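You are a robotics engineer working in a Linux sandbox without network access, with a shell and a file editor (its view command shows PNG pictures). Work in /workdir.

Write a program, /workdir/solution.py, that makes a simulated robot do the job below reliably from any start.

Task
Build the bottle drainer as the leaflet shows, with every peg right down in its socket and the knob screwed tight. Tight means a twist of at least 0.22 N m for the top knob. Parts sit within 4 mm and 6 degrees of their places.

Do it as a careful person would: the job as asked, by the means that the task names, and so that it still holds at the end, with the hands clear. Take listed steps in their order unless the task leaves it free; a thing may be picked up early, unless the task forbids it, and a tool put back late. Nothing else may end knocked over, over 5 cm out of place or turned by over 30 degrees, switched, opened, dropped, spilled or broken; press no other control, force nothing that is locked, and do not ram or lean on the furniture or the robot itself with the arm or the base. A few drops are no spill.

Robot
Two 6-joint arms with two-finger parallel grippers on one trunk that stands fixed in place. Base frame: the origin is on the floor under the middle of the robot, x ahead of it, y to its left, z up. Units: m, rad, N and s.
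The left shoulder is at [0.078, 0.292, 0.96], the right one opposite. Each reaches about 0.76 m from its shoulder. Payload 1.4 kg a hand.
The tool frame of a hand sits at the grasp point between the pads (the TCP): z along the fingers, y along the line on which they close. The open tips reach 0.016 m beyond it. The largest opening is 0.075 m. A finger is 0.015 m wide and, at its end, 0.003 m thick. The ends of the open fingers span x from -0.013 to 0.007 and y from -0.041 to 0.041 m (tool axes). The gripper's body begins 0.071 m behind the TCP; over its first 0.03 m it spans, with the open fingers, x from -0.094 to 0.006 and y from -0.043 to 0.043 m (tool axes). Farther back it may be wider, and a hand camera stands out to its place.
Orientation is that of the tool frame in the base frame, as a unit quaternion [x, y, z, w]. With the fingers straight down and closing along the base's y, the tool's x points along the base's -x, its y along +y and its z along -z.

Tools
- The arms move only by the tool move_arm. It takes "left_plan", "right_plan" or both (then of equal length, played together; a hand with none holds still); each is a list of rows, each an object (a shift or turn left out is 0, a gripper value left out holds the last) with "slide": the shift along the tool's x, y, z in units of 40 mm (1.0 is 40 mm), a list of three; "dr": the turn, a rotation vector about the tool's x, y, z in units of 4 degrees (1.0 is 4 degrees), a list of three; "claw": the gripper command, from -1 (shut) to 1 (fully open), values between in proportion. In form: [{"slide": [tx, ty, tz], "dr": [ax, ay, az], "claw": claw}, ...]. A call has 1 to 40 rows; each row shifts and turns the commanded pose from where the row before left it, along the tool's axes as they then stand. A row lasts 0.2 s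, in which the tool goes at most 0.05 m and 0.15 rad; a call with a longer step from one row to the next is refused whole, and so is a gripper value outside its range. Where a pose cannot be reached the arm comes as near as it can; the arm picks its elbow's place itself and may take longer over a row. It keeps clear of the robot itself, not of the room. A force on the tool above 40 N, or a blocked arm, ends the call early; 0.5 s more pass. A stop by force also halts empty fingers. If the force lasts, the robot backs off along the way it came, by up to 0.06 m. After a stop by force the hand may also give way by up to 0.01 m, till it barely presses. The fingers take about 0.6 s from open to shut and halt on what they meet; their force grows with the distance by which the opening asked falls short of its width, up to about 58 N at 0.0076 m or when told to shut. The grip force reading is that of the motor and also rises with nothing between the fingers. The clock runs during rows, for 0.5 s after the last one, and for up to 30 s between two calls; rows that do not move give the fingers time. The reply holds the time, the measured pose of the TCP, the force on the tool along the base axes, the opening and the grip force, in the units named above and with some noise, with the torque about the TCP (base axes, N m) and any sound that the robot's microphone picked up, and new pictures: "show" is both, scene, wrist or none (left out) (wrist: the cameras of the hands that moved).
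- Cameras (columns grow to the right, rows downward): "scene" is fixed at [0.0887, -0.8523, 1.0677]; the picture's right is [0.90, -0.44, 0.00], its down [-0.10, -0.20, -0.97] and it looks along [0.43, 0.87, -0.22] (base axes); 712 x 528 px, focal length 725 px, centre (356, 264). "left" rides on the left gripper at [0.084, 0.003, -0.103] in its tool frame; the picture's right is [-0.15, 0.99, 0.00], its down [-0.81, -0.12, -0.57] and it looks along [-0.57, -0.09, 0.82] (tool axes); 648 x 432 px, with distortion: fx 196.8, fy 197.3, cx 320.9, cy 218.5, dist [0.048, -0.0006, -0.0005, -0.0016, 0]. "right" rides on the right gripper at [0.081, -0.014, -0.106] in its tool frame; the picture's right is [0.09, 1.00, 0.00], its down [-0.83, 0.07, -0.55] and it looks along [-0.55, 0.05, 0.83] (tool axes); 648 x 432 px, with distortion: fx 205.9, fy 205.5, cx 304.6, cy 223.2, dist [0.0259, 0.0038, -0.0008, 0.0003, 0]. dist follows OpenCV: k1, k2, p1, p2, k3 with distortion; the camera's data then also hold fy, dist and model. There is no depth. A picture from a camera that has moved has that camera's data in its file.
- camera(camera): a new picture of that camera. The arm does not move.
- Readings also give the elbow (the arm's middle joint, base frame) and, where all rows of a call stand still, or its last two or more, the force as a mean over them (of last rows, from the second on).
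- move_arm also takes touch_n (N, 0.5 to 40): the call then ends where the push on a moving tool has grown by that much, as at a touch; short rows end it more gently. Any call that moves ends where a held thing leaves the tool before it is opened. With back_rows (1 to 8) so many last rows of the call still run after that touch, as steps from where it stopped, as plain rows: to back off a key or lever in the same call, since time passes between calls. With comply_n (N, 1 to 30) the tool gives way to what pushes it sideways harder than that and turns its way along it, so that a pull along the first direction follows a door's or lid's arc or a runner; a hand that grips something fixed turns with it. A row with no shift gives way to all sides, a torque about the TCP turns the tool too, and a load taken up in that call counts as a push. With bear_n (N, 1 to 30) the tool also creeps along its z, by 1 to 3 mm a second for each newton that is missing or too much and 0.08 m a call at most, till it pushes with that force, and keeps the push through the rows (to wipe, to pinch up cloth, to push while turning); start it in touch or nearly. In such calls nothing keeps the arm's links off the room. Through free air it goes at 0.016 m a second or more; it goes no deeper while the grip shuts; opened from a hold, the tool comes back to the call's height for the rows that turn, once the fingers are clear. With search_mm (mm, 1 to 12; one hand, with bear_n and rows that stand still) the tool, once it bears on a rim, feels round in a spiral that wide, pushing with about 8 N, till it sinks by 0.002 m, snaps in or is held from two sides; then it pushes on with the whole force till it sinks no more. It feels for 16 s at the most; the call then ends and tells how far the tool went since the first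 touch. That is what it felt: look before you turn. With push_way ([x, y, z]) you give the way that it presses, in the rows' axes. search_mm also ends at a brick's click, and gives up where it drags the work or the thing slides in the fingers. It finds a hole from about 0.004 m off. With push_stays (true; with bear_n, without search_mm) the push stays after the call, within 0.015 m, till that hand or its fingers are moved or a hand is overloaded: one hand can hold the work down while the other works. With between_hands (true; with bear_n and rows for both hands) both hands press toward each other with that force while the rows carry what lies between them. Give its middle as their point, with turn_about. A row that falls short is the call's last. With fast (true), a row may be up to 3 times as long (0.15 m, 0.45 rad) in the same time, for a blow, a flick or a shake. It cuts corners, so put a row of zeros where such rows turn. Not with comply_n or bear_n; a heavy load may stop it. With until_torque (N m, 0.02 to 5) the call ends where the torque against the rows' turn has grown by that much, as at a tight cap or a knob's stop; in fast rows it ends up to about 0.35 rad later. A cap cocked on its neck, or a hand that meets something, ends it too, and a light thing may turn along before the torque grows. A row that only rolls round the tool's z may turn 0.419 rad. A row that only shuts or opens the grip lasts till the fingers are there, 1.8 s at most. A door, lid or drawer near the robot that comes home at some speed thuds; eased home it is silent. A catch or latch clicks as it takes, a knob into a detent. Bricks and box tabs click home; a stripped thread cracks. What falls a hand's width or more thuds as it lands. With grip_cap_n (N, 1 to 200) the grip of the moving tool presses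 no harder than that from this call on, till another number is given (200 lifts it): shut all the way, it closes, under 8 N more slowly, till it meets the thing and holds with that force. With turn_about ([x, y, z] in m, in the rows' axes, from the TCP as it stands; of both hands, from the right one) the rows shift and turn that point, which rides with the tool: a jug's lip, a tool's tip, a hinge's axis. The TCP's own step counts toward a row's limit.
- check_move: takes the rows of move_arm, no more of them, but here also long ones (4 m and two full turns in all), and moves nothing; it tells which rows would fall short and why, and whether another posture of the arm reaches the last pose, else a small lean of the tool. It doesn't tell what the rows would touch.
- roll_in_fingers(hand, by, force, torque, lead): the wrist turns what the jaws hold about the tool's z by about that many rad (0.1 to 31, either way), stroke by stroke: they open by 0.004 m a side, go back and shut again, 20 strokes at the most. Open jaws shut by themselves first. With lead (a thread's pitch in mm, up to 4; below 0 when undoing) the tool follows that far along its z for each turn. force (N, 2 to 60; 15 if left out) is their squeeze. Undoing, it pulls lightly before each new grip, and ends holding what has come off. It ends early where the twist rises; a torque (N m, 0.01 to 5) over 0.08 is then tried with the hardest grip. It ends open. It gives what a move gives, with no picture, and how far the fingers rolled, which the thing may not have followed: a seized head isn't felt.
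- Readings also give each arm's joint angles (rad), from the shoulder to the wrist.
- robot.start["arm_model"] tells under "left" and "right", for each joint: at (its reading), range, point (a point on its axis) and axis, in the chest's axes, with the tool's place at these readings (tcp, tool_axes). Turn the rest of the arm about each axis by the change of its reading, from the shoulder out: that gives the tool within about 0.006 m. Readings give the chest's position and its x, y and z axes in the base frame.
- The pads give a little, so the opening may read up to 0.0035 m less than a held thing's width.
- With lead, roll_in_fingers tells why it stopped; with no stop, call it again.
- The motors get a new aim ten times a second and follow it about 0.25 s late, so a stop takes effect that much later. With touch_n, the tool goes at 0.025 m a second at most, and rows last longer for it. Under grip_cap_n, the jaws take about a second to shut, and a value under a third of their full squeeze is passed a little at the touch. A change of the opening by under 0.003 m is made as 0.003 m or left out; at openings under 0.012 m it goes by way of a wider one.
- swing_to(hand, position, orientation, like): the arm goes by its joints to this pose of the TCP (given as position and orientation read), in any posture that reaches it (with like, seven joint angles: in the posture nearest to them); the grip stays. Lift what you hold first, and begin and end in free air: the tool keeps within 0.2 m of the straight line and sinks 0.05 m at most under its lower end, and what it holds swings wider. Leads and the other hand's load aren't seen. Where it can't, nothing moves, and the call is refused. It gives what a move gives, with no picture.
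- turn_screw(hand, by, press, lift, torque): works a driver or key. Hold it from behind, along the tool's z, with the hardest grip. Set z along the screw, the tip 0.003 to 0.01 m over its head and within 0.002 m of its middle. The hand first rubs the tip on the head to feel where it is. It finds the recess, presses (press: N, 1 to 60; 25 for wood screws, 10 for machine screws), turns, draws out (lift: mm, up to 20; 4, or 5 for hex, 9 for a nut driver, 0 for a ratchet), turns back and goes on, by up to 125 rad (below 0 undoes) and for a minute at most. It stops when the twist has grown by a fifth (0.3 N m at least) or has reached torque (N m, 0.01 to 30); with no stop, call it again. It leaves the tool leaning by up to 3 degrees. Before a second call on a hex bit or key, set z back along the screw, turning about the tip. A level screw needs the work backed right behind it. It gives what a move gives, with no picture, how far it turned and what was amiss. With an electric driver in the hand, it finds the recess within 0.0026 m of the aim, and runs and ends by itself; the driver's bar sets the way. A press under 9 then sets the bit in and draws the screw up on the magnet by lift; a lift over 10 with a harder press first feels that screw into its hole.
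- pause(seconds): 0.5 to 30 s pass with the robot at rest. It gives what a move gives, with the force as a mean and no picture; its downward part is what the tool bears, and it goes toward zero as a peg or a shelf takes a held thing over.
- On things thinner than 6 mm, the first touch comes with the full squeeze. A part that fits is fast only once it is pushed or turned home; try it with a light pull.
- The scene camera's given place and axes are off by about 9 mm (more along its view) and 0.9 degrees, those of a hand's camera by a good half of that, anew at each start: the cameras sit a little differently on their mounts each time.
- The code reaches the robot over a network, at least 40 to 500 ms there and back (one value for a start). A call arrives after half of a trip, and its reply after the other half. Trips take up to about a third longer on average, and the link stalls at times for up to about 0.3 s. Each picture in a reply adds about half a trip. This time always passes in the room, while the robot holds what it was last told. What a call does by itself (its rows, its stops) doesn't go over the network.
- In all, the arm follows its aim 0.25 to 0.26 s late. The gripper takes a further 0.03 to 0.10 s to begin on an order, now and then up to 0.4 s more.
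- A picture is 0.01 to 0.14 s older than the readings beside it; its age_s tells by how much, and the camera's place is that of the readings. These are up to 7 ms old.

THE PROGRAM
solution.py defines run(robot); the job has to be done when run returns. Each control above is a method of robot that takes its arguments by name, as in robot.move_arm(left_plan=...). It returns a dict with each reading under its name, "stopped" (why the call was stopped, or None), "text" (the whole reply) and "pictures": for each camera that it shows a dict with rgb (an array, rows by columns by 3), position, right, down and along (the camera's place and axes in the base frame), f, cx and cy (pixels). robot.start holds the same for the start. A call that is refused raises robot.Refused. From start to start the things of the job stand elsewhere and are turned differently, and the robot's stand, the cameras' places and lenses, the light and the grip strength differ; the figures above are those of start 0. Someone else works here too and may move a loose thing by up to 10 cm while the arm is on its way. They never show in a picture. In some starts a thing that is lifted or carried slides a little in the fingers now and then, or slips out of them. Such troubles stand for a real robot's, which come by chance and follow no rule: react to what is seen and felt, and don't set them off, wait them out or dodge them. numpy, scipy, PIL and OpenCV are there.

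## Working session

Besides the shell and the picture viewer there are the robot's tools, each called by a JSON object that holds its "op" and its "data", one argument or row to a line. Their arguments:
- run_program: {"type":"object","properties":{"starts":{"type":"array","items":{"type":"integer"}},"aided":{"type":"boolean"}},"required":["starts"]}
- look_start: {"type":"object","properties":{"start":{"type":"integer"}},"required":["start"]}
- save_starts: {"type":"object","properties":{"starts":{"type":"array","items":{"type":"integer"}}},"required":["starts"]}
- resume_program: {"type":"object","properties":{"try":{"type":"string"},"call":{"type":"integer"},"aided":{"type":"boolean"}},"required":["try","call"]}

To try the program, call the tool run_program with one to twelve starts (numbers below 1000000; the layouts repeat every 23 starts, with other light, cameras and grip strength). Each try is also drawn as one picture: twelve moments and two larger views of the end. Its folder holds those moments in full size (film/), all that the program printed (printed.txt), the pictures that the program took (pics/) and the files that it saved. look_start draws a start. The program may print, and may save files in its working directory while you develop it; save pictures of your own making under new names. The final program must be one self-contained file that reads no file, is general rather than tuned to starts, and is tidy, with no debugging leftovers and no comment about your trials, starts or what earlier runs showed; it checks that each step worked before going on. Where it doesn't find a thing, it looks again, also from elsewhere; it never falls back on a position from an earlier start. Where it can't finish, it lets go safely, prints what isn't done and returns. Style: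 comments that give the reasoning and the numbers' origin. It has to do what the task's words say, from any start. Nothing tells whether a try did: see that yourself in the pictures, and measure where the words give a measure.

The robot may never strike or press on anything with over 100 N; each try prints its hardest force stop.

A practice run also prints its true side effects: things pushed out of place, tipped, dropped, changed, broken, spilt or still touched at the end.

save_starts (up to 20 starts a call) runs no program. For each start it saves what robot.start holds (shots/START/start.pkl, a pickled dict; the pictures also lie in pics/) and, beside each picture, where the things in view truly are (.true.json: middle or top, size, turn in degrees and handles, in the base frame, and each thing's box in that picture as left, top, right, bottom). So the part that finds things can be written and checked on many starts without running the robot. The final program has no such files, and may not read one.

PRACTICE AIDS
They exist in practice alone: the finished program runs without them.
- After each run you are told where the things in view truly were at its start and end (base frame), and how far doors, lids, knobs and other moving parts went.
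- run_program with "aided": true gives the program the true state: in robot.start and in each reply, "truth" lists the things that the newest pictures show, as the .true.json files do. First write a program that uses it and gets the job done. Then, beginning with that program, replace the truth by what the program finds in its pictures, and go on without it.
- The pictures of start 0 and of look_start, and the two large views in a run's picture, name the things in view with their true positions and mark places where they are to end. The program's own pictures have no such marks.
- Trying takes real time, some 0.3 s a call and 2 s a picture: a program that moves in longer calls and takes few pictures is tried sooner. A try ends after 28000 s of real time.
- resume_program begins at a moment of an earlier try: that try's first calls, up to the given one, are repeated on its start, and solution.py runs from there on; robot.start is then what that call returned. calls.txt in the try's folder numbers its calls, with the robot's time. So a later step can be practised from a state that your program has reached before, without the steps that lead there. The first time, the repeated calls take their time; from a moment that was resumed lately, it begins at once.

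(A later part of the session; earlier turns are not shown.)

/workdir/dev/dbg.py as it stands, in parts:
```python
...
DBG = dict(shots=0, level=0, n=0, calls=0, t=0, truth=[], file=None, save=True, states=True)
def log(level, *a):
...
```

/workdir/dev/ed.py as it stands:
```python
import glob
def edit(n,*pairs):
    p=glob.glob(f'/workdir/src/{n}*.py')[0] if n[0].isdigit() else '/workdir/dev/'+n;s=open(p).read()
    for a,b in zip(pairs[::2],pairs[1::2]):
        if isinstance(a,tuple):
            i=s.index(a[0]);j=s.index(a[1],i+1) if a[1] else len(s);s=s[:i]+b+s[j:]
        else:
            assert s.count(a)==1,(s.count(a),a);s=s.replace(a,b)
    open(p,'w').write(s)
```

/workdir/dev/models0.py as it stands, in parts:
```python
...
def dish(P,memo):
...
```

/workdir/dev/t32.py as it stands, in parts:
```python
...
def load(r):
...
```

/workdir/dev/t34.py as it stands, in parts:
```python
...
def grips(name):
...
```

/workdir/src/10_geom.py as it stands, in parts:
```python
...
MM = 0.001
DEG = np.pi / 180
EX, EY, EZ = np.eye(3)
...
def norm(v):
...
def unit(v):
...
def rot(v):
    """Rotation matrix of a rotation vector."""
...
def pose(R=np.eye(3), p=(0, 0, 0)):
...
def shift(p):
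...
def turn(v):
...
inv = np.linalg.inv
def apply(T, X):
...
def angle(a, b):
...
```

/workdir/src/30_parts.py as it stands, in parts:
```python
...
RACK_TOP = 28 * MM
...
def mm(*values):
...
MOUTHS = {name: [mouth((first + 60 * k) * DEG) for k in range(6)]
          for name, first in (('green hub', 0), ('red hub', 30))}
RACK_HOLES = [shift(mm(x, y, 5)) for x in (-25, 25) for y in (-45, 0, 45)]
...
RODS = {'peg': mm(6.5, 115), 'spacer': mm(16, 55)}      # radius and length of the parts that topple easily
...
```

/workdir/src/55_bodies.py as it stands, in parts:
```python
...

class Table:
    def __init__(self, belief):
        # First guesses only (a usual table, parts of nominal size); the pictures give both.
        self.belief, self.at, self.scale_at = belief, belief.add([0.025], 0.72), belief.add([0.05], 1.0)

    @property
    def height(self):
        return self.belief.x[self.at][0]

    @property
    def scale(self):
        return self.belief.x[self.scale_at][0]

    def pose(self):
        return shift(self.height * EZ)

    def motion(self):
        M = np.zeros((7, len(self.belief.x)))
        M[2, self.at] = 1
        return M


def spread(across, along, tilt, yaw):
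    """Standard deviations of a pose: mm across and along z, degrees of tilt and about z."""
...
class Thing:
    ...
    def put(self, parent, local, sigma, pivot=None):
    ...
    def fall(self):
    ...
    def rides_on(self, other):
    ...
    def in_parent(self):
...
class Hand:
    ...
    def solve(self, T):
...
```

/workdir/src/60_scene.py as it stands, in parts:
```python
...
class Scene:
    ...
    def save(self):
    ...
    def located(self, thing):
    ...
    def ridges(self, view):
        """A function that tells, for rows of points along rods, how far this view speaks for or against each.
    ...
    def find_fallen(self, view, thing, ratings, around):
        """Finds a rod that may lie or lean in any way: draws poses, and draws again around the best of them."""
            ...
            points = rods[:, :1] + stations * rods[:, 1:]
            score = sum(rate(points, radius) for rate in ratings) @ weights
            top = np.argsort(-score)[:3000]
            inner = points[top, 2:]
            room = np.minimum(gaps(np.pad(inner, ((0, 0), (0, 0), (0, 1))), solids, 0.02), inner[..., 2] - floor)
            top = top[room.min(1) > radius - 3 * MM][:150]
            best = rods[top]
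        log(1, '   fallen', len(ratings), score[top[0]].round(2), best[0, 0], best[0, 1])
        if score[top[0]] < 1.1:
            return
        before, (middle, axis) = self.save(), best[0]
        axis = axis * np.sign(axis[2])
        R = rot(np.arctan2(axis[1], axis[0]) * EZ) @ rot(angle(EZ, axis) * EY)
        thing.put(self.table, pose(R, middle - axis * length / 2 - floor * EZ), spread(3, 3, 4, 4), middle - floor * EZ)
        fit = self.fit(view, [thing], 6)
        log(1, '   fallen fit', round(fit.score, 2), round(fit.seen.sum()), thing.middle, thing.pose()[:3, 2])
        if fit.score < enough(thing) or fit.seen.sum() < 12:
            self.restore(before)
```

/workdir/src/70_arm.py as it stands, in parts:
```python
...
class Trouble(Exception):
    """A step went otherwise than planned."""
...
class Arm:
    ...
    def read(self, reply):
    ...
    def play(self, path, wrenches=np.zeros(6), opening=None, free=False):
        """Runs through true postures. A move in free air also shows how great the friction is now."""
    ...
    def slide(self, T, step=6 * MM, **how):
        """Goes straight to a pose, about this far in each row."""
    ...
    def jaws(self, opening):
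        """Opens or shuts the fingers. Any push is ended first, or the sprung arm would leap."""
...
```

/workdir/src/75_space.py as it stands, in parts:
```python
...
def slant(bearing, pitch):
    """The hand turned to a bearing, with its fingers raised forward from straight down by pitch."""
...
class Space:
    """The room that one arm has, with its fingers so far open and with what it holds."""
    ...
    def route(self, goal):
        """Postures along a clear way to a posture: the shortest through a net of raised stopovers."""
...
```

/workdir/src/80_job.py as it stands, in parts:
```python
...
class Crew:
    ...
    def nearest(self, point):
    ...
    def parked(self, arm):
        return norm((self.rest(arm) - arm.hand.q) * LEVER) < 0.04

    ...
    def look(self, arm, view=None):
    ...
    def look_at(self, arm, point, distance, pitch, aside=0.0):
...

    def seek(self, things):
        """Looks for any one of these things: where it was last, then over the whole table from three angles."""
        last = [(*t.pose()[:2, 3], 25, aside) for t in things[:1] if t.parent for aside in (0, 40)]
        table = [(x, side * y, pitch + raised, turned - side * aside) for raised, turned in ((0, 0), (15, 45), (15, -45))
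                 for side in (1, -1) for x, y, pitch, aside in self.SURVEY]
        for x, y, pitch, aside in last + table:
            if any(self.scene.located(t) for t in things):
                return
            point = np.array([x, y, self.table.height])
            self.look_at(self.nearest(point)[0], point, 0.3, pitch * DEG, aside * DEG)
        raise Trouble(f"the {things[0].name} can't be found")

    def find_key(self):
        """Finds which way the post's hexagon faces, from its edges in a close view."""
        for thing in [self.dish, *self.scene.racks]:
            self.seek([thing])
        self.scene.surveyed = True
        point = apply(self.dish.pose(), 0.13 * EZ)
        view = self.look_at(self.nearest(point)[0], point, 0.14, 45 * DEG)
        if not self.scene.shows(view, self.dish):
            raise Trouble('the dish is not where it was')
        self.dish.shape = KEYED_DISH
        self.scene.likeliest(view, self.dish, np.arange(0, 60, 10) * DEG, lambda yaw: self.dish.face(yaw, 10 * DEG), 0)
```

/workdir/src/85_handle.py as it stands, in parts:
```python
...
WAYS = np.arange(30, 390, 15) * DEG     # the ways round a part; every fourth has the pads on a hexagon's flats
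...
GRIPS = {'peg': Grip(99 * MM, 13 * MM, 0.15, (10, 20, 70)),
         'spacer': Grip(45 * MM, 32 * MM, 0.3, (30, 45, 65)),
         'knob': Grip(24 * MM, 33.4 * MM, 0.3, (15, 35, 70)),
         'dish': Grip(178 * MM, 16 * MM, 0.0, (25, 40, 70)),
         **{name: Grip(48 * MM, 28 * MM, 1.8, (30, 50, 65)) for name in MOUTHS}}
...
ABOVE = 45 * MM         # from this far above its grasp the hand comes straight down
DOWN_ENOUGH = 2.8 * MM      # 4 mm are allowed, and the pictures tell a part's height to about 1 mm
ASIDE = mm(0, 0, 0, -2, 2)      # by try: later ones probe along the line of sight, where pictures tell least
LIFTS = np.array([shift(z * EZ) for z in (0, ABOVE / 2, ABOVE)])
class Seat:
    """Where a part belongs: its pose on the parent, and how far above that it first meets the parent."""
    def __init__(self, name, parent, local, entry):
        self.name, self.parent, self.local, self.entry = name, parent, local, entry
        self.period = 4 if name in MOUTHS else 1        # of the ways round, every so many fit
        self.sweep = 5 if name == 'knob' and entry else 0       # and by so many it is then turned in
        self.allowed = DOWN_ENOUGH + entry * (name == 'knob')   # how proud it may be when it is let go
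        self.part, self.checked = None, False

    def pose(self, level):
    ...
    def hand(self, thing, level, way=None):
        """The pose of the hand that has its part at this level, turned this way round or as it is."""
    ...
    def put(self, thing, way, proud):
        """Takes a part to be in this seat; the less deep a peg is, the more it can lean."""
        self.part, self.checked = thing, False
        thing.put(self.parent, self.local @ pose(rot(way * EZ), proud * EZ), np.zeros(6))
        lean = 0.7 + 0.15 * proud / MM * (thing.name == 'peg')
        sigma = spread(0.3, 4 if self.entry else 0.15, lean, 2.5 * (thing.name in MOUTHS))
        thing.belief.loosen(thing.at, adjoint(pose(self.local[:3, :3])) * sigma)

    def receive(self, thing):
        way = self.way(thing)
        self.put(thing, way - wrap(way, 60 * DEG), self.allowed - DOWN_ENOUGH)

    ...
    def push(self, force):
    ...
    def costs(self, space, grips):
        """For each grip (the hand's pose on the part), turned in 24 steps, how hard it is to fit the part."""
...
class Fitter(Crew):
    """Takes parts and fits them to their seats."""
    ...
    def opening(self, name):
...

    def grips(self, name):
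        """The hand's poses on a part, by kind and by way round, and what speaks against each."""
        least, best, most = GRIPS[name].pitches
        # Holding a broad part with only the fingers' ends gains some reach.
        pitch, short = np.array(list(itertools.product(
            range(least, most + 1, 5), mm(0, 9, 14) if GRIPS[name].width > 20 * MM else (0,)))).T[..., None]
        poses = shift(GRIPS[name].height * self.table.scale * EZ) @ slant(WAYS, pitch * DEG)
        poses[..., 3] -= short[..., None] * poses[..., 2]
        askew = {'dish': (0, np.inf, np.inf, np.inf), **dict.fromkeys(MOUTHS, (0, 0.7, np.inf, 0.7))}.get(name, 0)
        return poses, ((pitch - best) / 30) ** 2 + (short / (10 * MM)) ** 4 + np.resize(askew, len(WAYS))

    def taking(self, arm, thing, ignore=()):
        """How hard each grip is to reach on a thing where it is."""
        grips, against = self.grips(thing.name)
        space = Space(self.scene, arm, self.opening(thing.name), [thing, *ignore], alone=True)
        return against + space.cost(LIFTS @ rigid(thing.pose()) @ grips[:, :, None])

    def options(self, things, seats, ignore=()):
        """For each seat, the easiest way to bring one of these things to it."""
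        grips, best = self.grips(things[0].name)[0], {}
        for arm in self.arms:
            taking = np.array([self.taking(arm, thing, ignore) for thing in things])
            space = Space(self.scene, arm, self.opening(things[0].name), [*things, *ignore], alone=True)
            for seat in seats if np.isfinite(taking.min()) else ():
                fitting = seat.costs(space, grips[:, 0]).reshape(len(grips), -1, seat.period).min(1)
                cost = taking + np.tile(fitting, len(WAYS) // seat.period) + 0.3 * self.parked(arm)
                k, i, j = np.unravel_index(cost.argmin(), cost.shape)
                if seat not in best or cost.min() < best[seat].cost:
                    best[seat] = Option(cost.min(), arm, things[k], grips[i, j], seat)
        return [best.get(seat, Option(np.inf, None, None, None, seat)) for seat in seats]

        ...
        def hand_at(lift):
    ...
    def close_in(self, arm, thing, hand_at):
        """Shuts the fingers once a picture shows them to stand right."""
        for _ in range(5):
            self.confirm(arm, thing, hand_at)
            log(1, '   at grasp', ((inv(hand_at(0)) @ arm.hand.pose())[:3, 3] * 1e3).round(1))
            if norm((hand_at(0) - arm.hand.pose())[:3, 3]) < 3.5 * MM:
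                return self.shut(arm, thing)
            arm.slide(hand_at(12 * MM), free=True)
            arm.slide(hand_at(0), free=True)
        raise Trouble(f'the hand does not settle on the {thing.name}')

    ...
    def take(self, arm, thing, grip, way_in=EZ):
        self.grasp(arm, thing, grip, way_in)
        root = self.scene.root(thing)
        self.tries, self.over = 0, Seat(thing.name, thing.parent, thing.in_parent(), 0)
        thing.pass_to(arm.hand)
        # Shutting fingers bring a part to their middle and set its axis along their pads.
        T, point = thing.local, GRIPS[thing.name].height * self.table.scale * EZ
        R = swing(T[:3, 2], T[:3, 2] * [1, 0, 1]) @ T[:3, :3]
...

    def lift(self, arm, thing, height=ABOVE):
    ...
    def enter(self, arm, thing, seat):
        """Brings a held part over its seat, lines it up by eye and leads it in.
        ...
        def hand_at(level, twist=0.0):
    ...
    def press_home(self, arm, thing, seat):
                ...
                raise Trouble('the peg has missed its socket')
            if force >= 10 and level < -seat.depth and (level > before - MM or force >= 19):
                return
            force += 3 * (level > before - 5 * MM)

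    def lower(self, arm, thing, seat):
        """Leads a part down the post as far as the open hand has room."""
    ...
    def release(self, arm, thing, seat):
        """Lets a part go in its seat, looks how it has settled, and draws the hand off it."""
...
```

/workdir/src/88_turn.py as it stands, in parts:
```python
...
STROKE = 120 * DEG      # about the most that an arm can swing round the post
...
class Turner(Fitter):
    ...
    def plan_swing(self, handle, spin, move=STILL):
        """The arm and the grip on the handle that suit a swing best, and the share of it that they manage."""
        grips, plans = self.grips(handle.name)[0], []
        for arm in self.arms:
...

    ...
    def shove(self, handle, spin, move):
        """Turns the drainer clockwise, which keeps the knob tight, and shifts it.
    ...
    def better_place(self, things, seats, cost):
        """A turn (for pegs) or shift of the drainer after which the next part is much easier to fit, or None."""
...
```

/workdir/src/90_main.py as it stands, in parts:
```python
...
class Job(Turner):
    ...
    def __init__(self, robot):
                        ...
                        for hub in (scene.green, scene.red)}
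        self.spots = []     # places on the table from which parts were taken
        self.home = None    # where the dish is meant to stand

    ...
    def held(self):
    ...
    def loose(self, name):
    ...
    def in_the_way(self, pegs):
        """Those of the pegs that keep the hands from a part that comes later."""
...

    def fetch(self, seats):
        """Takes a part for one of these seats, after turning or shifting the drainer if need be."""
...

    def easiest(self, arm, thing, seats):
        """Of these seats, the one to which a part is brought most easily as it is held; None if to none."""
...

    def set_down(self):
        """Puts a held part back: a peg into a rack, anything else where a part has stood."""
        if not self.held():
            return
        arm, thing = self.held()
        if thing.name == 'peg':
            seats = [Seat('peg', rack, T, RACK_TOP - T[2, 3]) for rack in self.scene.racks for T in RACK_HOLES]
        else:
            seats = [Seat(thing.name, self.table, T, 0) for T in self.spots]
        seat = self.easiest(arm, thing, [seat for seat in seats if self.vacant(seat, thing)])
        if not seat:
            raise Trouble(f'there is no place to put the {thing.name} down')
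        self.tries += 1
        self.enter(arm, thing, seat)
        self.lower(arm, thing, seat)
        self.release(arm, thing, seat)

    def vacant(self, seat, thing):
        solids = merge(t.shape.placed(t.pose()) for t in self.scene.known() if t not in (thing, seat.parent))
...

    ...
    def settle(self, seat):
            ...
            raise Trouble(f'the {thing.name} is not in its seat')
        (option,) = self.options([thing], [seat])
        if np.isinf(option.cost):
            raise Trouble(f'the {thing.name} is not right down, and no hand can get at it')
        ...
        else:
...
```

```bash
cd /workdir; grep -H "TROUBLE" runs/02[3-6]*/dbg.txt | sed 's/ P [0-9].*//' | sed 's/.*dbg.txt:TROUBLE//' | sed 's/peg [0-9]/peg N/' | sort | uniq -c | sort -rn | head -40; grep -H "slipped out" runs/*/dbg.txt | head; grep -H "not where it was" runs/02[3-6]*/dbg.txt | cut -c1-150
```

```text
     12  put down what is held the peg did not go in
     12  fit the green hub no hand can bring the green hub to its seat
     11  fit peg N in the red hub the peg is not where it was
     10  fit peg N in the green hub the peg did not go in
      9  get every peg of the green hub right down the peg is not in its seat
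      9  get every peg of the green hub right down the peg does not go in
      8  fit the knob no hand can bring the knob to its seat
      8  fit peg N in the red hub the fingers missed the peg
      5  fit the knob the knob has not caught the thread
      5  fit the knob the knob couldn't be fitted as it sat in the fingers
      4  get every peg of the red hub right down no hand can bring the peg to its seat
      4  get every peg of the green hub right down the peg has missed its socket
      3  get every peg of the red hub right down the peg is not where it was
      3  get every peg of the green hub right down the way is beyond the right arm's reach
      3  fit the green hub the green hub did not go in
      3  fit peg N in the green hub the peg may have slid in the fingers
      2  screw the knob tight the way is beyond the right arm's reach
      2  screw the knob tight the way is beyond the left arm's reach
      2  fit the knob the way is beyond the right arm's reach
      2  fit the knob the knob may have slid in the fingers
      2  fit the knob the knob is not where it was
      2  fit the green hub the dish is not where it was
      2  fit peg N in the red hub the peg has missed its socket
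      2  fit peg N in the green hub there is no clear way for the arm
      2  fit peg N in the green hub the peg couldn't be fitted as it sat in the fingers
      1  get every peg of the red hub right down the peg is not in its seat
      1  get every peg of the green hub right down the peg is not where it was
      1  fit the red hub the left arm stopped short (stopped in row 9 (left hand): the held thing left the tool; the commanded pose is now the measured one)
      1  fit the green hub the green hub is not where it was
      1  fit the green hub the fingers missed the green hub
      1  fit peg N in the red hub the peg is not in its seat
      1  fit peg N in the red hub the peg couldn't be fitted as it sat in the fingers
      1  fit peg N in the red hub the hand does not settle on the peg
runs/024_start1/dbg.txt:TROUBLE fit peg 1 in the red hub the peg is not where it was P 170 c 799  "solution.py", line 1768, in take
runs/024_start1/dbg.txt:    raise Trouble(f'the {thing.name} is not where it was')
runs/024_start1/dbg.txt:<run_path>.Trouble: the peg is not where it was
runs/024_start16/dbg.txt:TROUBLE get every peg of the green hub right down the peg is not where it was P 109 c 485  "solution.py", line 1768, in take
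runs/024_start16/dbg.txt:    raise Trouble(f'the {thing.name} is not where it was')
runs/024_start16/dbg.txt:<run_path>.Trouble: the peg is not where it was
runs/024_start16/dbg.txt:TROUBLE fit peg 4 in the red hub the peg is not where it was P 209 c 934  "solution.py", line 1768, in take
runs/024_start16/dbg.txt:    raise Trouble(f'the {thing.name} is not where it was')
runs/024_start16/dbg.txt:<run_path>.Trouble: the peg is not where it was
runs/024_start16/dbg.txt:TROUBLE fit peg 4 in the red hub the peg is not where it was P 213 c 946  "solution.py", line 1768, in take
runs/024_start16/dbg.txt:    raise Trouble(f'the {thing.name} is not where it was')
runs/024_start16/dbg.txt:<run_path>.Trouble: the peg is not where it was
runs/024_start16/dbg.txt:TROUBLE fit peg 4 in the red hub the peg is not where it was P 215 c 950 ^^^^^^^
runs/024_start16/dbg.txt:    raise Trouble(f'the {thing.name} is not where it was')
runs/024_start16/dbg.txt:<run_path>.Trouble: the peg is not where it was
runs/024_start16/dbg.txt:TROUBLE fit peg 4 in the red hub the peg is not where it was P 216 c 953  "solution.py", line 1768, in take
runs/024_start16/dbg.txt:    raise Trouble(f'the {thing.name} is not where it was')
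runs/024_start16/dbg.txt:<run_path>.Trouble: the peg is not where it was
runs/024_start16/dbg.txt:TROUBLE fit peg 4 in the red hub the peg is not where it was P 218 c 957 ^^^^^^^
runs/024_start16/dbg.txt:    raise Trouble(f'the {thing.name} is not where it was')
runs/024_start16/dbg.txt:<run_path>.Trouble: the peg is not where it was
runs/024_start16/dbg.txt:TROUBLE fit peg 4 in the red hub the peg is not where it was P 219 c 960  "solution.py", line 1768, in take
runs/024_start16/dbg.txt:    raise Trouble(f'the {thing.name} is not where it was')
runs/024_start16/dbg.txt:<run_path>.Trouble: the peg is not where it was
runs/024_start6/dbg.txt:TROUBLE fit the knob the knob is not where it was P 84 c 308 "solution.py", line 1768, in take
runs/024_start6/dbg.txt:    raise Trouble(f'the {thing.name} is not where it was')
runs/024_start6/dbg.txt:<run_path>.Trouble: the knob is not where it was
runs/024_start6/dbg.txt:TROUBLE get every peg of the red hub right down the peg is not where it was P 191 c 734  "solution.py", line 1768, in take
runs/024_start6/dbg.txt:    raise Trouble(f'the {thing.name} is not where it was')
runs/024_start6/dbg.txt:<run_path>.Trouble: the peg is not where it was
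runs/024_start6/dbg.txt:TROUBLE get every peg of the red hub right down the peg is not where it was P 204 c 796  "solution.py", line 1768, in take
runs/024_start6/dbg.txt:    raise Trouble(f'the {thing.name} is not where it was')
runs/024_start6/dbg.txt:<run_path>.Trouble: the peg is not where it was
runs/024_start6/dbg.txt:TROUBLE get every peg of the red hub right down the peg is not where it was P 207 c 802  "solution.py", line 1768, in take
runs/024_start6/dbg.txt:    raise Trouble(f'the {thing.name} is not where it was')
runs/024_start6/dbg.txt:<run_path>.Trouble: the peg is not where it was
runs/025_start10/dbg.txt:TROUBLE fit peg 2 in the red hub the peg is not where it was P 161 c 641 confirm<grasp<take<fetch<fill<persist
runs/025_start10/dbg.txt:TROUBLE fit peg 2 in the red hub the peg is not where it was P 162 c 643 confirm<grasp<take<fetch<fill<persist
runs/025_start10/dbg.txt:TROUBLE fit peg 2 in the red hub the peg is not where it was P 163 c 645 confirm<grasp<take<fetch<fill<persist
runs/025_start10/dbg.txt:TROUBLE fit peg 2 in the red hub the peg is not where it was P 164 c 647 confirm<grasp<take<fetch<fill<persist
runs/025_start11/dbg.txt:TROUBLE fit the knob the knob is not where it was P 85 c 310 confirm<grasp<take<fetch<fill<<lambda><persist
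runs/025_start14/dbg.txt:TROUBLE fit the green hub the green hub is not where it was P 22 c 32 confirm<grasp<take<fetch<fill<<lambda><persist
runs/026_start41/dbg.txt:TROUBLE fit the green hub the dish is not where it was P 24 c 38 confirm<grasp<shove<fetch<fill<<lambda><persist
runs/026_start41/dbg.txt:TROUBLE fit the green hub the dish is not where it was P 27 c 46 confirm<grasp<shove<fetch<fill<<lambda><persist
```

```bash
cd /workdir; f=$(grep -l "held thing left" runs/*/dbg.txt); echo $f; for x in $f; do grep -v -E "^LAG|cand " $x | grep -B14 -A14 -m1 "held thing left" | cut -c1-230; done; grep -l "held thing left" runs/*/calls.txt runs/*/printed.txt
```

```text
runs/025_start2/dbg.txt
   in [-0.6  1.1 -6.6] [ 0.1 -0.3  0. ] [ 0.7 -0.7  0.6]
   lowered [   0.1   -0.5 -127.3] 127.5 [-0.4 -0.8  0.7]
P75 c290 t610 right release<fill<<lambda> [-0.1 -0.1 -0.1] dis 0.75/801 gre 0.73/684 red 0.51/64 spa 0.89/26 kno 0.81/8 rac 0.73/304 peg 0.68/77 peg 0.73/75 peg 0.78/93 peg 0.85/92 peg 0.85/91 z 0.7189 s 1.081
   vs truth dis [-0.9  0.4 -0.4] -0.4; gre [-0.8  0.2  0.4] -0.2; red [ 0.5  1.2 -0.5] -0.1; peg [-1.4 -0.2 -0.7]; peg [-0.9  0.6 -0.3]; peg [-0.6  0.5  0.1]; peg [-0.2  0.4  0. ]; peg [-1.1  0.2  0.7]; peg [-0.2  0.4  0.1]; spa [
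   likeliest spacer [16, 12, 9, 8, 6, 4]
   proud 0.1 0.89 27 0.5
done fit the spacer 615.5
   costs [np.float64(0.8)] ('left', 55)
P76 c294 t629 left confirm<grasp<take [-0.3  0.4  0.1] dis 0.62/397 gre 0.56/208 red 0.72/321 spa 0.76/34 peg 0.55/81 peg 0.96/7 z 0.7189 s 1.081
P77 c296 t632 left confirm<close_in<grasp [-0.3 -0.2  0.3] dis 0.63/372 gre 0.65/216 red 0.70/294 spa 0.80/37 peg 0.80/46 peg 0.75/22 peg 0.66/6 z 0.7189 s 1.081
   at grasp [ 4.1 -3.2  1.3]
P78 c299 t635 left confirm<close_in<grasp [-0.   0.1  0. ] dis 0.64/373 gre 0.67/219 red 0.71/301 spa 0.77/33 peg 0.76/52 peg 0.75/26 peg 0.97/9 z 0.7189 s 1.081
   at grasp [-2.   0.8  0.8]
   shut 0.0299 0.0303
   >> move_arm 301 ['stopped in row 9 (left hand): the held thing left the tool; the commanded pose is now the measured one']
TROUBLE fit the red hub the left arm stopped short (stopped in row 9 (left hand): the held thing left the tool; the commanded pose is now the measured one) P 78 c 302 play<follow<slide<back_off<take<fetch<fill<<lambda><persist
   found red hub [0.664 0.175] 0.64
P79 c305 t646 left look_at<seek<fetch [ 0.1 -0.1 -0.1] dis 0.80/38 red 0.64/253 kno 0.77/49 rac 0.84/396 z 0.7189 s 1.081
   costs [np.float64(0.5)] ('left', 55)
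P80 c307 t651 left confirm<grasp<take [ 0.  -0.3 -0. ] dis 0.62/164 gre 0.68/83 red 0.71/342 peg 0.68/78 z 0.7189 s 1.081
P81 c309 t654 left confirm<close_in<grasp [-0.2 -0.1 -0. ] dis 0.61/190 gre 0.69/110 red 0.71/293 peg 0.70/58 peg 0.80/35 z 0.7189 s 1.081
   at grasp [ 4.3 -1.   0.4]
P82 c312 t657 left confirm<close_in<grasp [-0.2 -0.2  0.1] dis 0.64/188 gre 0.70/108 red 0.72/299 peg 0.69/59 peg 0.77/37 z 0.7189 s 1.081
   at grasp [ 1.  -0.6  0.3]
   shut 0.0299 0.0303
   second try 1 False [211.722   0.712] [232.154   0.771]
P83 c315 t662 left watch<take<fetch [-0.  -0.3 -0. ] dis 0.64/175 gre 0.70/93 red 0.71/297 peg 0.74/82 z 0.7189 s 1.081
   in hand [41.   0.1 29.4] [-0.818 -0.001 -0.575] x [ 0.1  0.1 -0.1  1.5  1.5  2.4] gap 0.0299
   second try 1 False [212.331   0.714] [232.041   0.771]
runs/025_start2/printed.txt
```

```bash
cd /workdir/dev; python - <<'E'
from ed import *
edit('55',
'''class Table:
    def __init__''','''class Table:
    name = 'table'

    def __init__''',
'''    @property
    def middle(self):''','''    def flip(self):
        """Takes the other end of a lying rod to be its foot."""
        length = RODS[self.name][1] * self.table.scale
        self.put(self.parent, self.in_parent() @ pose(rot(np.pi * EY), length * EZ), spread(2, 2, 1, 2))

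    @property
    def middle(self):''')
edit('60',
'''        if score[top[0]] < 1.1:
            return
        before, (middle, axis) = self.save(), best[0]
        axis = axis * np.sign(axis[2])
''','''        if score[top[0]] < 1.9:
            return
        before, (middle, axis) = self.save(), best[0]
        axis = axis * np.sign(axis[2])
''')
edit('80',
('    def seek(self, things):','    def find_key'),'''    def seek(self, things, views=None):
        """Looks for any one of these things: where it was last, then over the whole table from three angles."""
        def found():
            return any(scene.located(t) for t in things)

        scene, thing, ratings = self.scene, things[0], []
        if found():
            return
        if thing.name in RODS and thing.parent is self.table:
            thing.fall()
        place = thing.pose()[:3, 3] if thing.base else thing.fell_at
        last = [] if place is None else [(*place[:2], *how) for how in ((25, 0), (25, 45), (25, -45), (0, 0))]
        table = [(x, side * y, pitch + raised, turned - side * aside)
                 for raised, turned in ((0, 0), (15, 45), (15, -45))
                 for side in (1, -1) for x, y, pitch, aside in self.SURVEY]
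        for x, y, pitch, aside in (last + table)[:views]:
            point = np.array([x, y, self.table.height])
            with contextlib.suppress(NoWay):
                view = self.look_at(self.nearest(point)[0], point, 0.33, pitch * DEG, aside * DEG)
                if thing.name in RODS and not thing.parent:
                    ratings.append(scene.ridges(view))
                    if len(ratings) > 2:
                        scene.find_fallen(view, thing, ratings[-5:], point)
            if found():
                return
        raise Trouble(f"the {thing.name} can't be found")

''')
edit('85',
'''DOWN_ENOUGH = 2.8 * MM      # 4 mm are allowed, and the pictures tell a part's height to about 1 mm
''','',
'''        self.allowed = DOWN_ENOUGH + entry * (name == 'knob')   # how proud it may be when it is let go
        self.part, self.checked = None, False
''','''        self.rest = entry * (name == 'knob')            # how proud it still is when it is let go
        self.part, self.checked, self.repairs = None, False, 0

    @property
    def allowed(self):
        """How proud its part may look.

        4 mm are allowed, and the pictures tell it to about 1 mm. A peg is easily pushed once more,
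        so it is judged strictly at first.
        """
        return self.rest + mm(1.8, 2.8, 3.6)[min(2, self.repairs + (self.name != 'peg'))]
''',
'''        """Takes a part to be in this seat; the less deep a peg is, the more it can lean."""''',
'''        """Takes a part to be in this seat. A peg can lean in a rack's wide hole, or while it isn't deep."""''',
'''        lean = 0.7 + 0.15 * proud / MM * (thing.name == 'peg')
''','''        lean = 3 if self.parent.name == 'rack' else 0.7 + 0.15 * proud / MM * (thing.name == 'peg')
''',
'self.allowed - DOWN_ENOUGH','self.rest',
('    def grips(self, name):','    def taking'),'''    def grips(self, thing):
        """The hand's poses on a part, by kind and by way round, and what speaks against each."""
        height, width, _, (least, best, most) = GRIPS[thing.name]
        if thing.lying:
            # The fingers' corners, 15 mm beyond the TCP and 7 mm beside it, stay 3 mm above the ground.
            pitch, deep = np.r_[-70:-20:10, 40:120:10][:, None], width / 2 * self.table.scale - 3 * MM
            short = 15 * MM - (deep - 7 * MM * np.abs(np.cos(pitch * DEG))) / np.abs(np.sin(pitch * DEG))
            against = 2.0 * (pitch < 0)     # the camera would see the part end on
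        else:
            # Holding a broad part with only the fingers' ends gains some reach.
            pitch, short = np.array(list(itertools.product(
                range(least, most + 1, 5), mm(0, 9, 14) if width > 20 * MM else (0,)))).T[..., None]
            against = ((pitch - best) / 30) ** 2 + (short / (10 * MM)) ** 4
        poses = shift(height * self.table.scale * EZ) @ slant(WAYS, pitch * DEG)
        poses[..., 3] -= short[..., None] * poses[..., 2]
        askew = {'dish': (0, np.inf, np.inf, np.inf), **dict.fromkeys(MOUTHS, (0, 0.7, np.inf, 0.7))}
        return poses, against + np.resize(askew.get(thing.name, 0), len(WAYS))

''',
'grips, against = self.grips(thing.name)','grips, against = self.grips(thing)',
'self.grips(things[0].name)[0]','self.grips(things[0])[0]',
'''            if norm((hand_at(0) - arm.hand.pose())[:3, 3]) < 3.5 * MM:
                return''','''            if norm((hand_at(0) - arm.hand.pose())[:3, 3]) < 3.5 * MM:
                if thing.lying:     # down to the ground, to have as much as can be between the pads
                    arm.slide(hand_at(-4 * MM), 2 * MM)
                return''',
'self.tries, self.over = 0, Seat(','self.tries, self.over = int(thing.lying), Seat(',
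'''            if force >= 10 and level < -seat.depth and (level > before - MM or force >= 19):
                return
''','''            # Under a hard push, the arm's give makes the peg seem up to 4 mm deeper than it is.
            if force >= 10 and before - MM < level < -seat.depth or force >= 19 and level < -seat.depth - 4 * MM:
                return
''')
edit('88','self.grips(handle.name)','self.grips(handle)')
edit('90',
'''        self.spots = []     # places on the table from which parts were taken
''','''        self.holes = [Seat('peg', rack, T, RACK_TOP - T[2, 3]) for rack in scene.racks for T in RACK_HOLES]
        self.spots = []     # places on the table from which parts were taken
''',
('    def fetch(self, seats):','    def easiest'),'''    def plan(self, things, seats, easy=1.6):
        """The best way to bring one of the things to a seat; to make it easy, the drainer is turned or shifted."""
        for moves_left in range(4, -1, -1):
            options = self.options(things, seats)
            best = min(options, key=lambda option: option.cost)
            log(1, '   costs', [round(o.cost, 1) for o in options], best.arm and (best.arm.name, round(np.arctan2(-best.grip[2, 0], -best.grip[2, 2]) / DEG)))
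            change = moves_left and best.cost > easy and self.better_place(things, seats, best.cost)
            if not change:
                return best
            spin, move = change
            here = self.dish.pose()[:3, 3]
            if self.home is None or move.any() or norm(self.home - here) > 0.025:
                self.home = here + move
            handle = next(t for t in (self.scene.knob, self.scene.red, self.dish) if t.rides_on(self.dish))
            self.shove(handle, max(spin, -STROKE), (self.home - here) * [1, 1, 0])

    def track_down(self, peg, seats):
        """Looks for a fallen peg near where it fell; it may have dropped into a hole or a socket."""
        with contextlib.suppress(Trouble):
            self.seek([peg], views=4)
        for seat in self.holes + seats if peg.parent else ():
            T = inv(seat.pose(0)) @ peg.pose()
            if angle(T[:3, 2], EZ) < 15 * DEG and norm(apply(inv(seat.pose(0)), peg.middle)[:2]) < 12 * MM:
                seat.put(peg, 0, 0)
                raise Trouble(f'the peg has dropped into the {seat.parent.name}')

    def choices(self, seats):
        """The parts that may go into these seats, in groups: the most urgent first."""
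        def cost(thing):
            return min(option.cost for option in self.options([thing], seats))

        things = [t for t in self.loose(seats[0].name) if self.scene.located(t)]
        for thing in things:
            if thing.lying:
                before = cost(thing)
                thing.flip()
                if cost(thing) > before:
                    thing.flip()
                yield [thing]
        upright = [t for t in things if not t.lying]
        if seats[0].name == 'peg':
            yield self.in_the_way(upright)
        yield upright

    def fetch(self, seats):
        """Finds, takes and lifts a part for one of these seats."""
        name = seats[0].name
        self.seek([self.dish])
        for peg in self.scene.pegs:
            if not peg.parent and name == 'peg':
                self.track_down(peg, seats)
        self.seek(self.loose(name))
        for things in filter(None, self.choices(seats)):
            cost, arm, thing, grip, _ = self.plan(things, seats)
            if np.isfinite(cost):
                if thing.parent is self.table and not thing.lying:
                    self.spots.append(thing.in_parent())
                self.take(arm, thing, grip)
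                return self.lift(arm, thing)
        raise Trouble(f'no hand can bring the {name} to its seat')

''',
('    def set_down(self):','    def vacant'),'''    def set_down(self):
        """Puts a held part back where a part has stood; a peg into a rack or, failing that, on top of one."""
        if not self.held():
            return
        arm, thing = self.held()
        self.tries += 1
        seats = [Seat(thing.name, self.table, T, 0) for T in self.spots]
        if thing.name == 'peg':
            seats += [Seat('peg', rack, shift((0, y, RACK_TOP)), 0) for rack in self.scene.racks for y in mm(-22, 22)]
            seats = self.holes if self.tries < len(ASIDE) + 4 else seats
        seat = self.easiest(arm, thing, [seat for seat in seats if self.vacant(seat, thing)])
        if not seat:
            raise Trouble(f'there is no place to put the {thing.name} down')
        self.enter(arm, thing, seat)
        self.lower(arm, thing, seat)
        self.release(arm, thing, seat)

''',
'''        (option,) = self.options([thing], [seat])
        if np.isinf(option.cost):''','''        seat.repairs += 1
        option = self.plan([thing], [seat], easy=4)
        if np.isinf(option.cost):''')
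E
cp -r ../src src_bak7; cd ..; python dev/build.py dev; python dev/sum.py 026 | cut -c1-200 | head -30
```

```text
2591 lines
== 026_start10
P30 c62 the green g T0 i(-0,0,-8) i(-0,0,-31) PR0.4T
P69 c259 peg 6 g T7 i(-0,1,-6) p10(-3,-2,-1.2) PR-0.5T
P71 c265 ove the g PR-0.6T PR0.1T PR0.3T PR-0.1T PR23.7T PR-0.2T PR0.5T
P83 c311 the red r S19 S1 i(-1,0,-8) i(1,0,-26) PR0.1T
P92 c340 the knob t PR6.6T
P123 c448 the knob k T0 T0 T0 T0 T0 T0 T0 T0 T0 T0 T0 T0 T0 T0 T-77
P165 c664 peg 6 r T5 T2 i(-0,-0,-9) p10(-2,-0,-2.1) PR-0.7T
P167 c671 ove the r PR-0.3T PR1.3F PR2.2F PR0.6T PR-0.7T PR-0.1T PR0.4T
== 026_start24
P47 c140 peg 3 g !!way for the arm i(-0,-1,-5) p13(0,-0,-3.0) PR-0.2T
P68 c249 peg 6 g T7 i(-0,0,-6) p19(-4,0,-6.7) PR-0.4T
P70 c255 ove the g PR0.3T PR0.0T PR-0.6T PR0.6T PR0.4T PR1.9F PR1.3T
P82 c299 the red r S1 i(1,-1,-9) i(-1,0,-28) PR-0.0T
P91 c334 the knob t T0 PR6.8T
P124 c449 the knob k T0 T0 T0 T0 T0 T0 T0 T0 T0 T0 T0 T0 T0 T0 T0 T-61
P136 c510 peg 2 r i(-0,-0,-7) p10(-1,-1,-0.2) PR-2.4T
P151 c590 peg 4 r T3 i(-1,1,-8) p10(-1,-0,-1.0) PR-1.2T
P165 c655 ove the r PR1.0T PR1.0T PR0.3T PR-0.0T PR0.8T PR2.1F PR0.3T
== 026_start30
P32 c73 the green g T-3 S1 i(1,0,-9) i(-1,1,-18) i(-1,-0,-11) i(-2,1,-25) i(-0,0,-13) i(-2,2,-37) PR0.7T
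P65 c235 peg 5 g T0 i(-1,0,-7) p13(-3,0,-4.5) PR-0.8T
P74 c278 peg 6 g T4 i(-0,1,-7) p10(-2,0,-4.1) PR-1.0T
P76 c284 ove the g PR0.5F PR-0.0T PR1.7T PR-0.0F PR0.9T PR0.1T PR0.0T PR0.1T
P100 c368 the knob t T0 S1 !!slid in the fingers PR9.5T
P159 c574 the knob k T0 T0 T0 T0 T0 T0 T0 T0 T0 T0 T0 T0 T0 T0 T0 T0 T0 T0 T0 T0 T0 T0 T0 T0 T0 T0 T0 T0 T-78
P195 c764 peg 5 r T4 T2 i(-0,0,-8) p10(-0,-0,-0.4) PR-1.3T
P203 c800 ove the r PR-2.7F PR0.5T PR0.1T PR6.8F PR0.0T PR-0.1T PR0.6T PR-0.2T
== 026_start31
P30 c63 the green g T0 i(0,-0,-9) i(1,-1,-31) PR0.2T
```

{"op": "save_starts", "data": {
  "starts": [46,47,48,49,50,51,52,53,54,55]
}}

```text
shots/46: start.pkl, pics/000_scene.true.json, pics/000_right.true.json, pics/000_left.true.json
shots/47: start.pkl, pics/000_scene.true.json, pics/000_right.true.json, pics/000_left.true.json
shots/48: start.pkl, pics/000_scene.true.json, pics/000_right.true.json, pics/000_left.true.json
shots/49: start.pkl, pics/000_scene.true.json, pics/000_right.true.json, pics/000_left.true.json
shots/50: start.pkl, pics/000_scene.true.json, pics/000_right.true.json, pics/000_left.true.json
shots/51: start.pkl, pics/000_scene.true.json, pics/000_right.true.json, pics/000_left.true.json
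shots/52: start.pkl, pics/000_scene.true.json, pics/000_right.true.json, pics/000_left.true.json
shots/53: start.pkl, pics/000_scene.true.json, pics/000_right.true.json, pics/000_left.true.json
shots/54: start.pkl, pics/000_scene.true.json, pics/000_right.true.json, pics/000_left.true.json
shots/55: start.pkl, pics/000_scene.true.json, pics/000_right.true.json, pics/000_left.true.json
```

```bash
cd /workdir/dev; cat > faults.py <<'E'
def run(robot):
    key=[round(float(v),3) for v in robot.start['left_position']]+[round(robot.start['pictures']['left']['f'],1)]
    todo=[list(f) for f in min(PLAN,key=lambda p:norm(np.array(p[0])-key))[1]]
    def due(job,thing,how):
        n=sum(p.rides_on(job.dish) for p in job.scene.pegs)+1 if thing.name=='peg' else 0
        for f in todo:
            if f==[how,thing.name,n]: todo.remove(f);log(0,'FAULT',*f,'P',DBG['n']);return True
    def drop(arm): arm.jaws(arm.hand.gap+6*MM);arm.jaws(0)
    _watch,_enter,_press=Fitter.watch,Fitter.enter,Fitter.press_home
    def watch(s,arm,thing,over=None):
        who=traceback.extract_stack()[-2].name
        if due(s,thing,'lift' if who=='lift' else 'seat'): drop(arm)
        if who=='enter' and due(s,thing,'slide'): thing.local=shift(mm(2,0,-4))@turn(10*DEG*EY)@thing.local
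        return _watch(s,arm,thing,over)
    def enter(s,arm,thing,seat):
        if due(s,thing,'mid'):
            v=(seat.pose(0)-thing.pose())[:3,3]*[1,1,0];arm.slide(shift(unit(v)*.02+.015*EZ)@arm.hand.pose());drop(arm);raise Trouble('left the tool')
        if due(s,thing,'far'):
            space = Space(s.scene, arm, s.opening(thing.name), [thing], alone=True)
            way=WAYS[seat.costs(space, inv(thing.in_parent())[None])[0].argmin()]-WAYS[0]
            path=Space(s.scene,arm).route(arm.hand.solve(seat.hand(thing,30*MM,way)))
            arm.play(path[:len(path)//3]);drop(arm);raise Trouble('left the tool')
        return _enter(s,arm,thing,seat)
    def press(s,arm,thing,seat):
        if due(s,thing,'proud'): return arm.slide(seat.hand(thing,-16*MM),MM,wrenches=seat.push(2))
        return _press(s,arm,thing,seat)
    Fitter.watch,Fitter.enter,Fitter.press_home=watch,enter,press
    _run(robot)
E
cat > mkf.py <<'E'
import pickle,sys
P=eval(sys.argv[1]);L=[]
for s,f in P.items():
    st=pickle.load(open(f'/workdir/shots/{s}/start.pkl','rb'))
    L.append(([round(float(v),3) for v in st['left_position']]+[round(float(st['pictures']['left']['f']),1)],f))
open('/workdir/dev/xf.py','w').write('PLAN=%r\n_run=run\n'%L+open('/workdir/dev/faults.py').read())
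E
python mkf.py "{41:[],42:[],46:[('lift','peg',2),('proud','peg',3),('lift','knob',0),('proud','peg',9)],47:[('mid','peg',2),('slide','peg',4),('slide','spacer',0)],48:[('far','peg',5),('slide','knob',0)],49:[('seat','peg',2)],50:[('far','spacer',0),('slide','red hub',0),('lift','peg',8)],51:[('lift','green hub',0),('mid','peg',11)],52:[('slide','green hub',0),('seat','peg',9)],53:[('proud','peg',6),('mid','spacer',0),('far','peg',12)]}"; cd ..; python dev/build.py dev dev/xf.py
```

```text
Traceback (most recent call last):
  File "/workdir/dev/mkf.py", line 4, in <module>
    st=pickle.load(open(f'/workdir/shots/{s}/start.pkl','rb'))
                   ~~~~^^^^^^^^^^^^^^^^^^^^^^^^^^^^^^^^^^^^^^
FileNotFoundError: [Errno 2] No such file or directory: '/workdir/shots/41/start.pkl'
Traceback (most recent call last):
  File "/workdir/dev/build.py", line 9, in <module>
    if len(sys.argv)>2: src+='\n\n'+open(sys.argv[2]).read()
                                    ~~~~^^^^^^^^^^^^^
FileNotFoundError: [Errno 2] No such file or directory: 'dev/xf.py'
```

{"op": "save_starts", "data": {
  "starts": [41,42]
}}

```text
shots/41: start.pkl, pics/000_scene.true.json, pics/000_right.true.json, pics/000_left.true.json
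shots/42: start.pkl, pics/000_scene.true.json, pics/000_right.true.json, pics/000_left.true.json
```

```bash
cd /workdir/dev; python mkf.py "{41:[],42:[],46:[('lift','peg',2),('proud','peg',3),('lift','knob',0),('proud','peg',9)],47:[('mid','peg',2),('slide','peg',4),('slide','spacer',0)],48:[('far','peg',5),('slide','knob',0)],49:[('seat','peg',2)],50:[('far','spacer',0),('slide','red hub',0),('lift','peg',8)],51:[('lift','green hub',0),('mid','peg',11)],52:[('slide','green hub',0),('seat','peg',9)],53:[('proud','peg',6),('mid','spacer',0),('far','peg',12)]}"; cd ..; python dev/build.py dev dev/xf.py; df -h /workdir | tail -1; du -sh runs
```

```text
2623 lines
/dev/vda        252G  5.7G   76G   8% /
4.2G	runs
```

```bash
cd /workdir; ls runs | tail -5; tail -5 solution.py; grep -c "" solution.py
```

```text
027_start54
027_start55
027_start56
027_start57
028_start24
    def press(s,arm,thing,seat):
        if due(s,thing,'proud'): return arm.slide(seat.hand(thing,-16*MM),MM,wrenches=seat.push(2))
        return _press(s,arm,thing,seat)
    Fitter.watch,Fitter.enter,Fitter.press_home=watch,enter,press
    _run(robot)
2623
```

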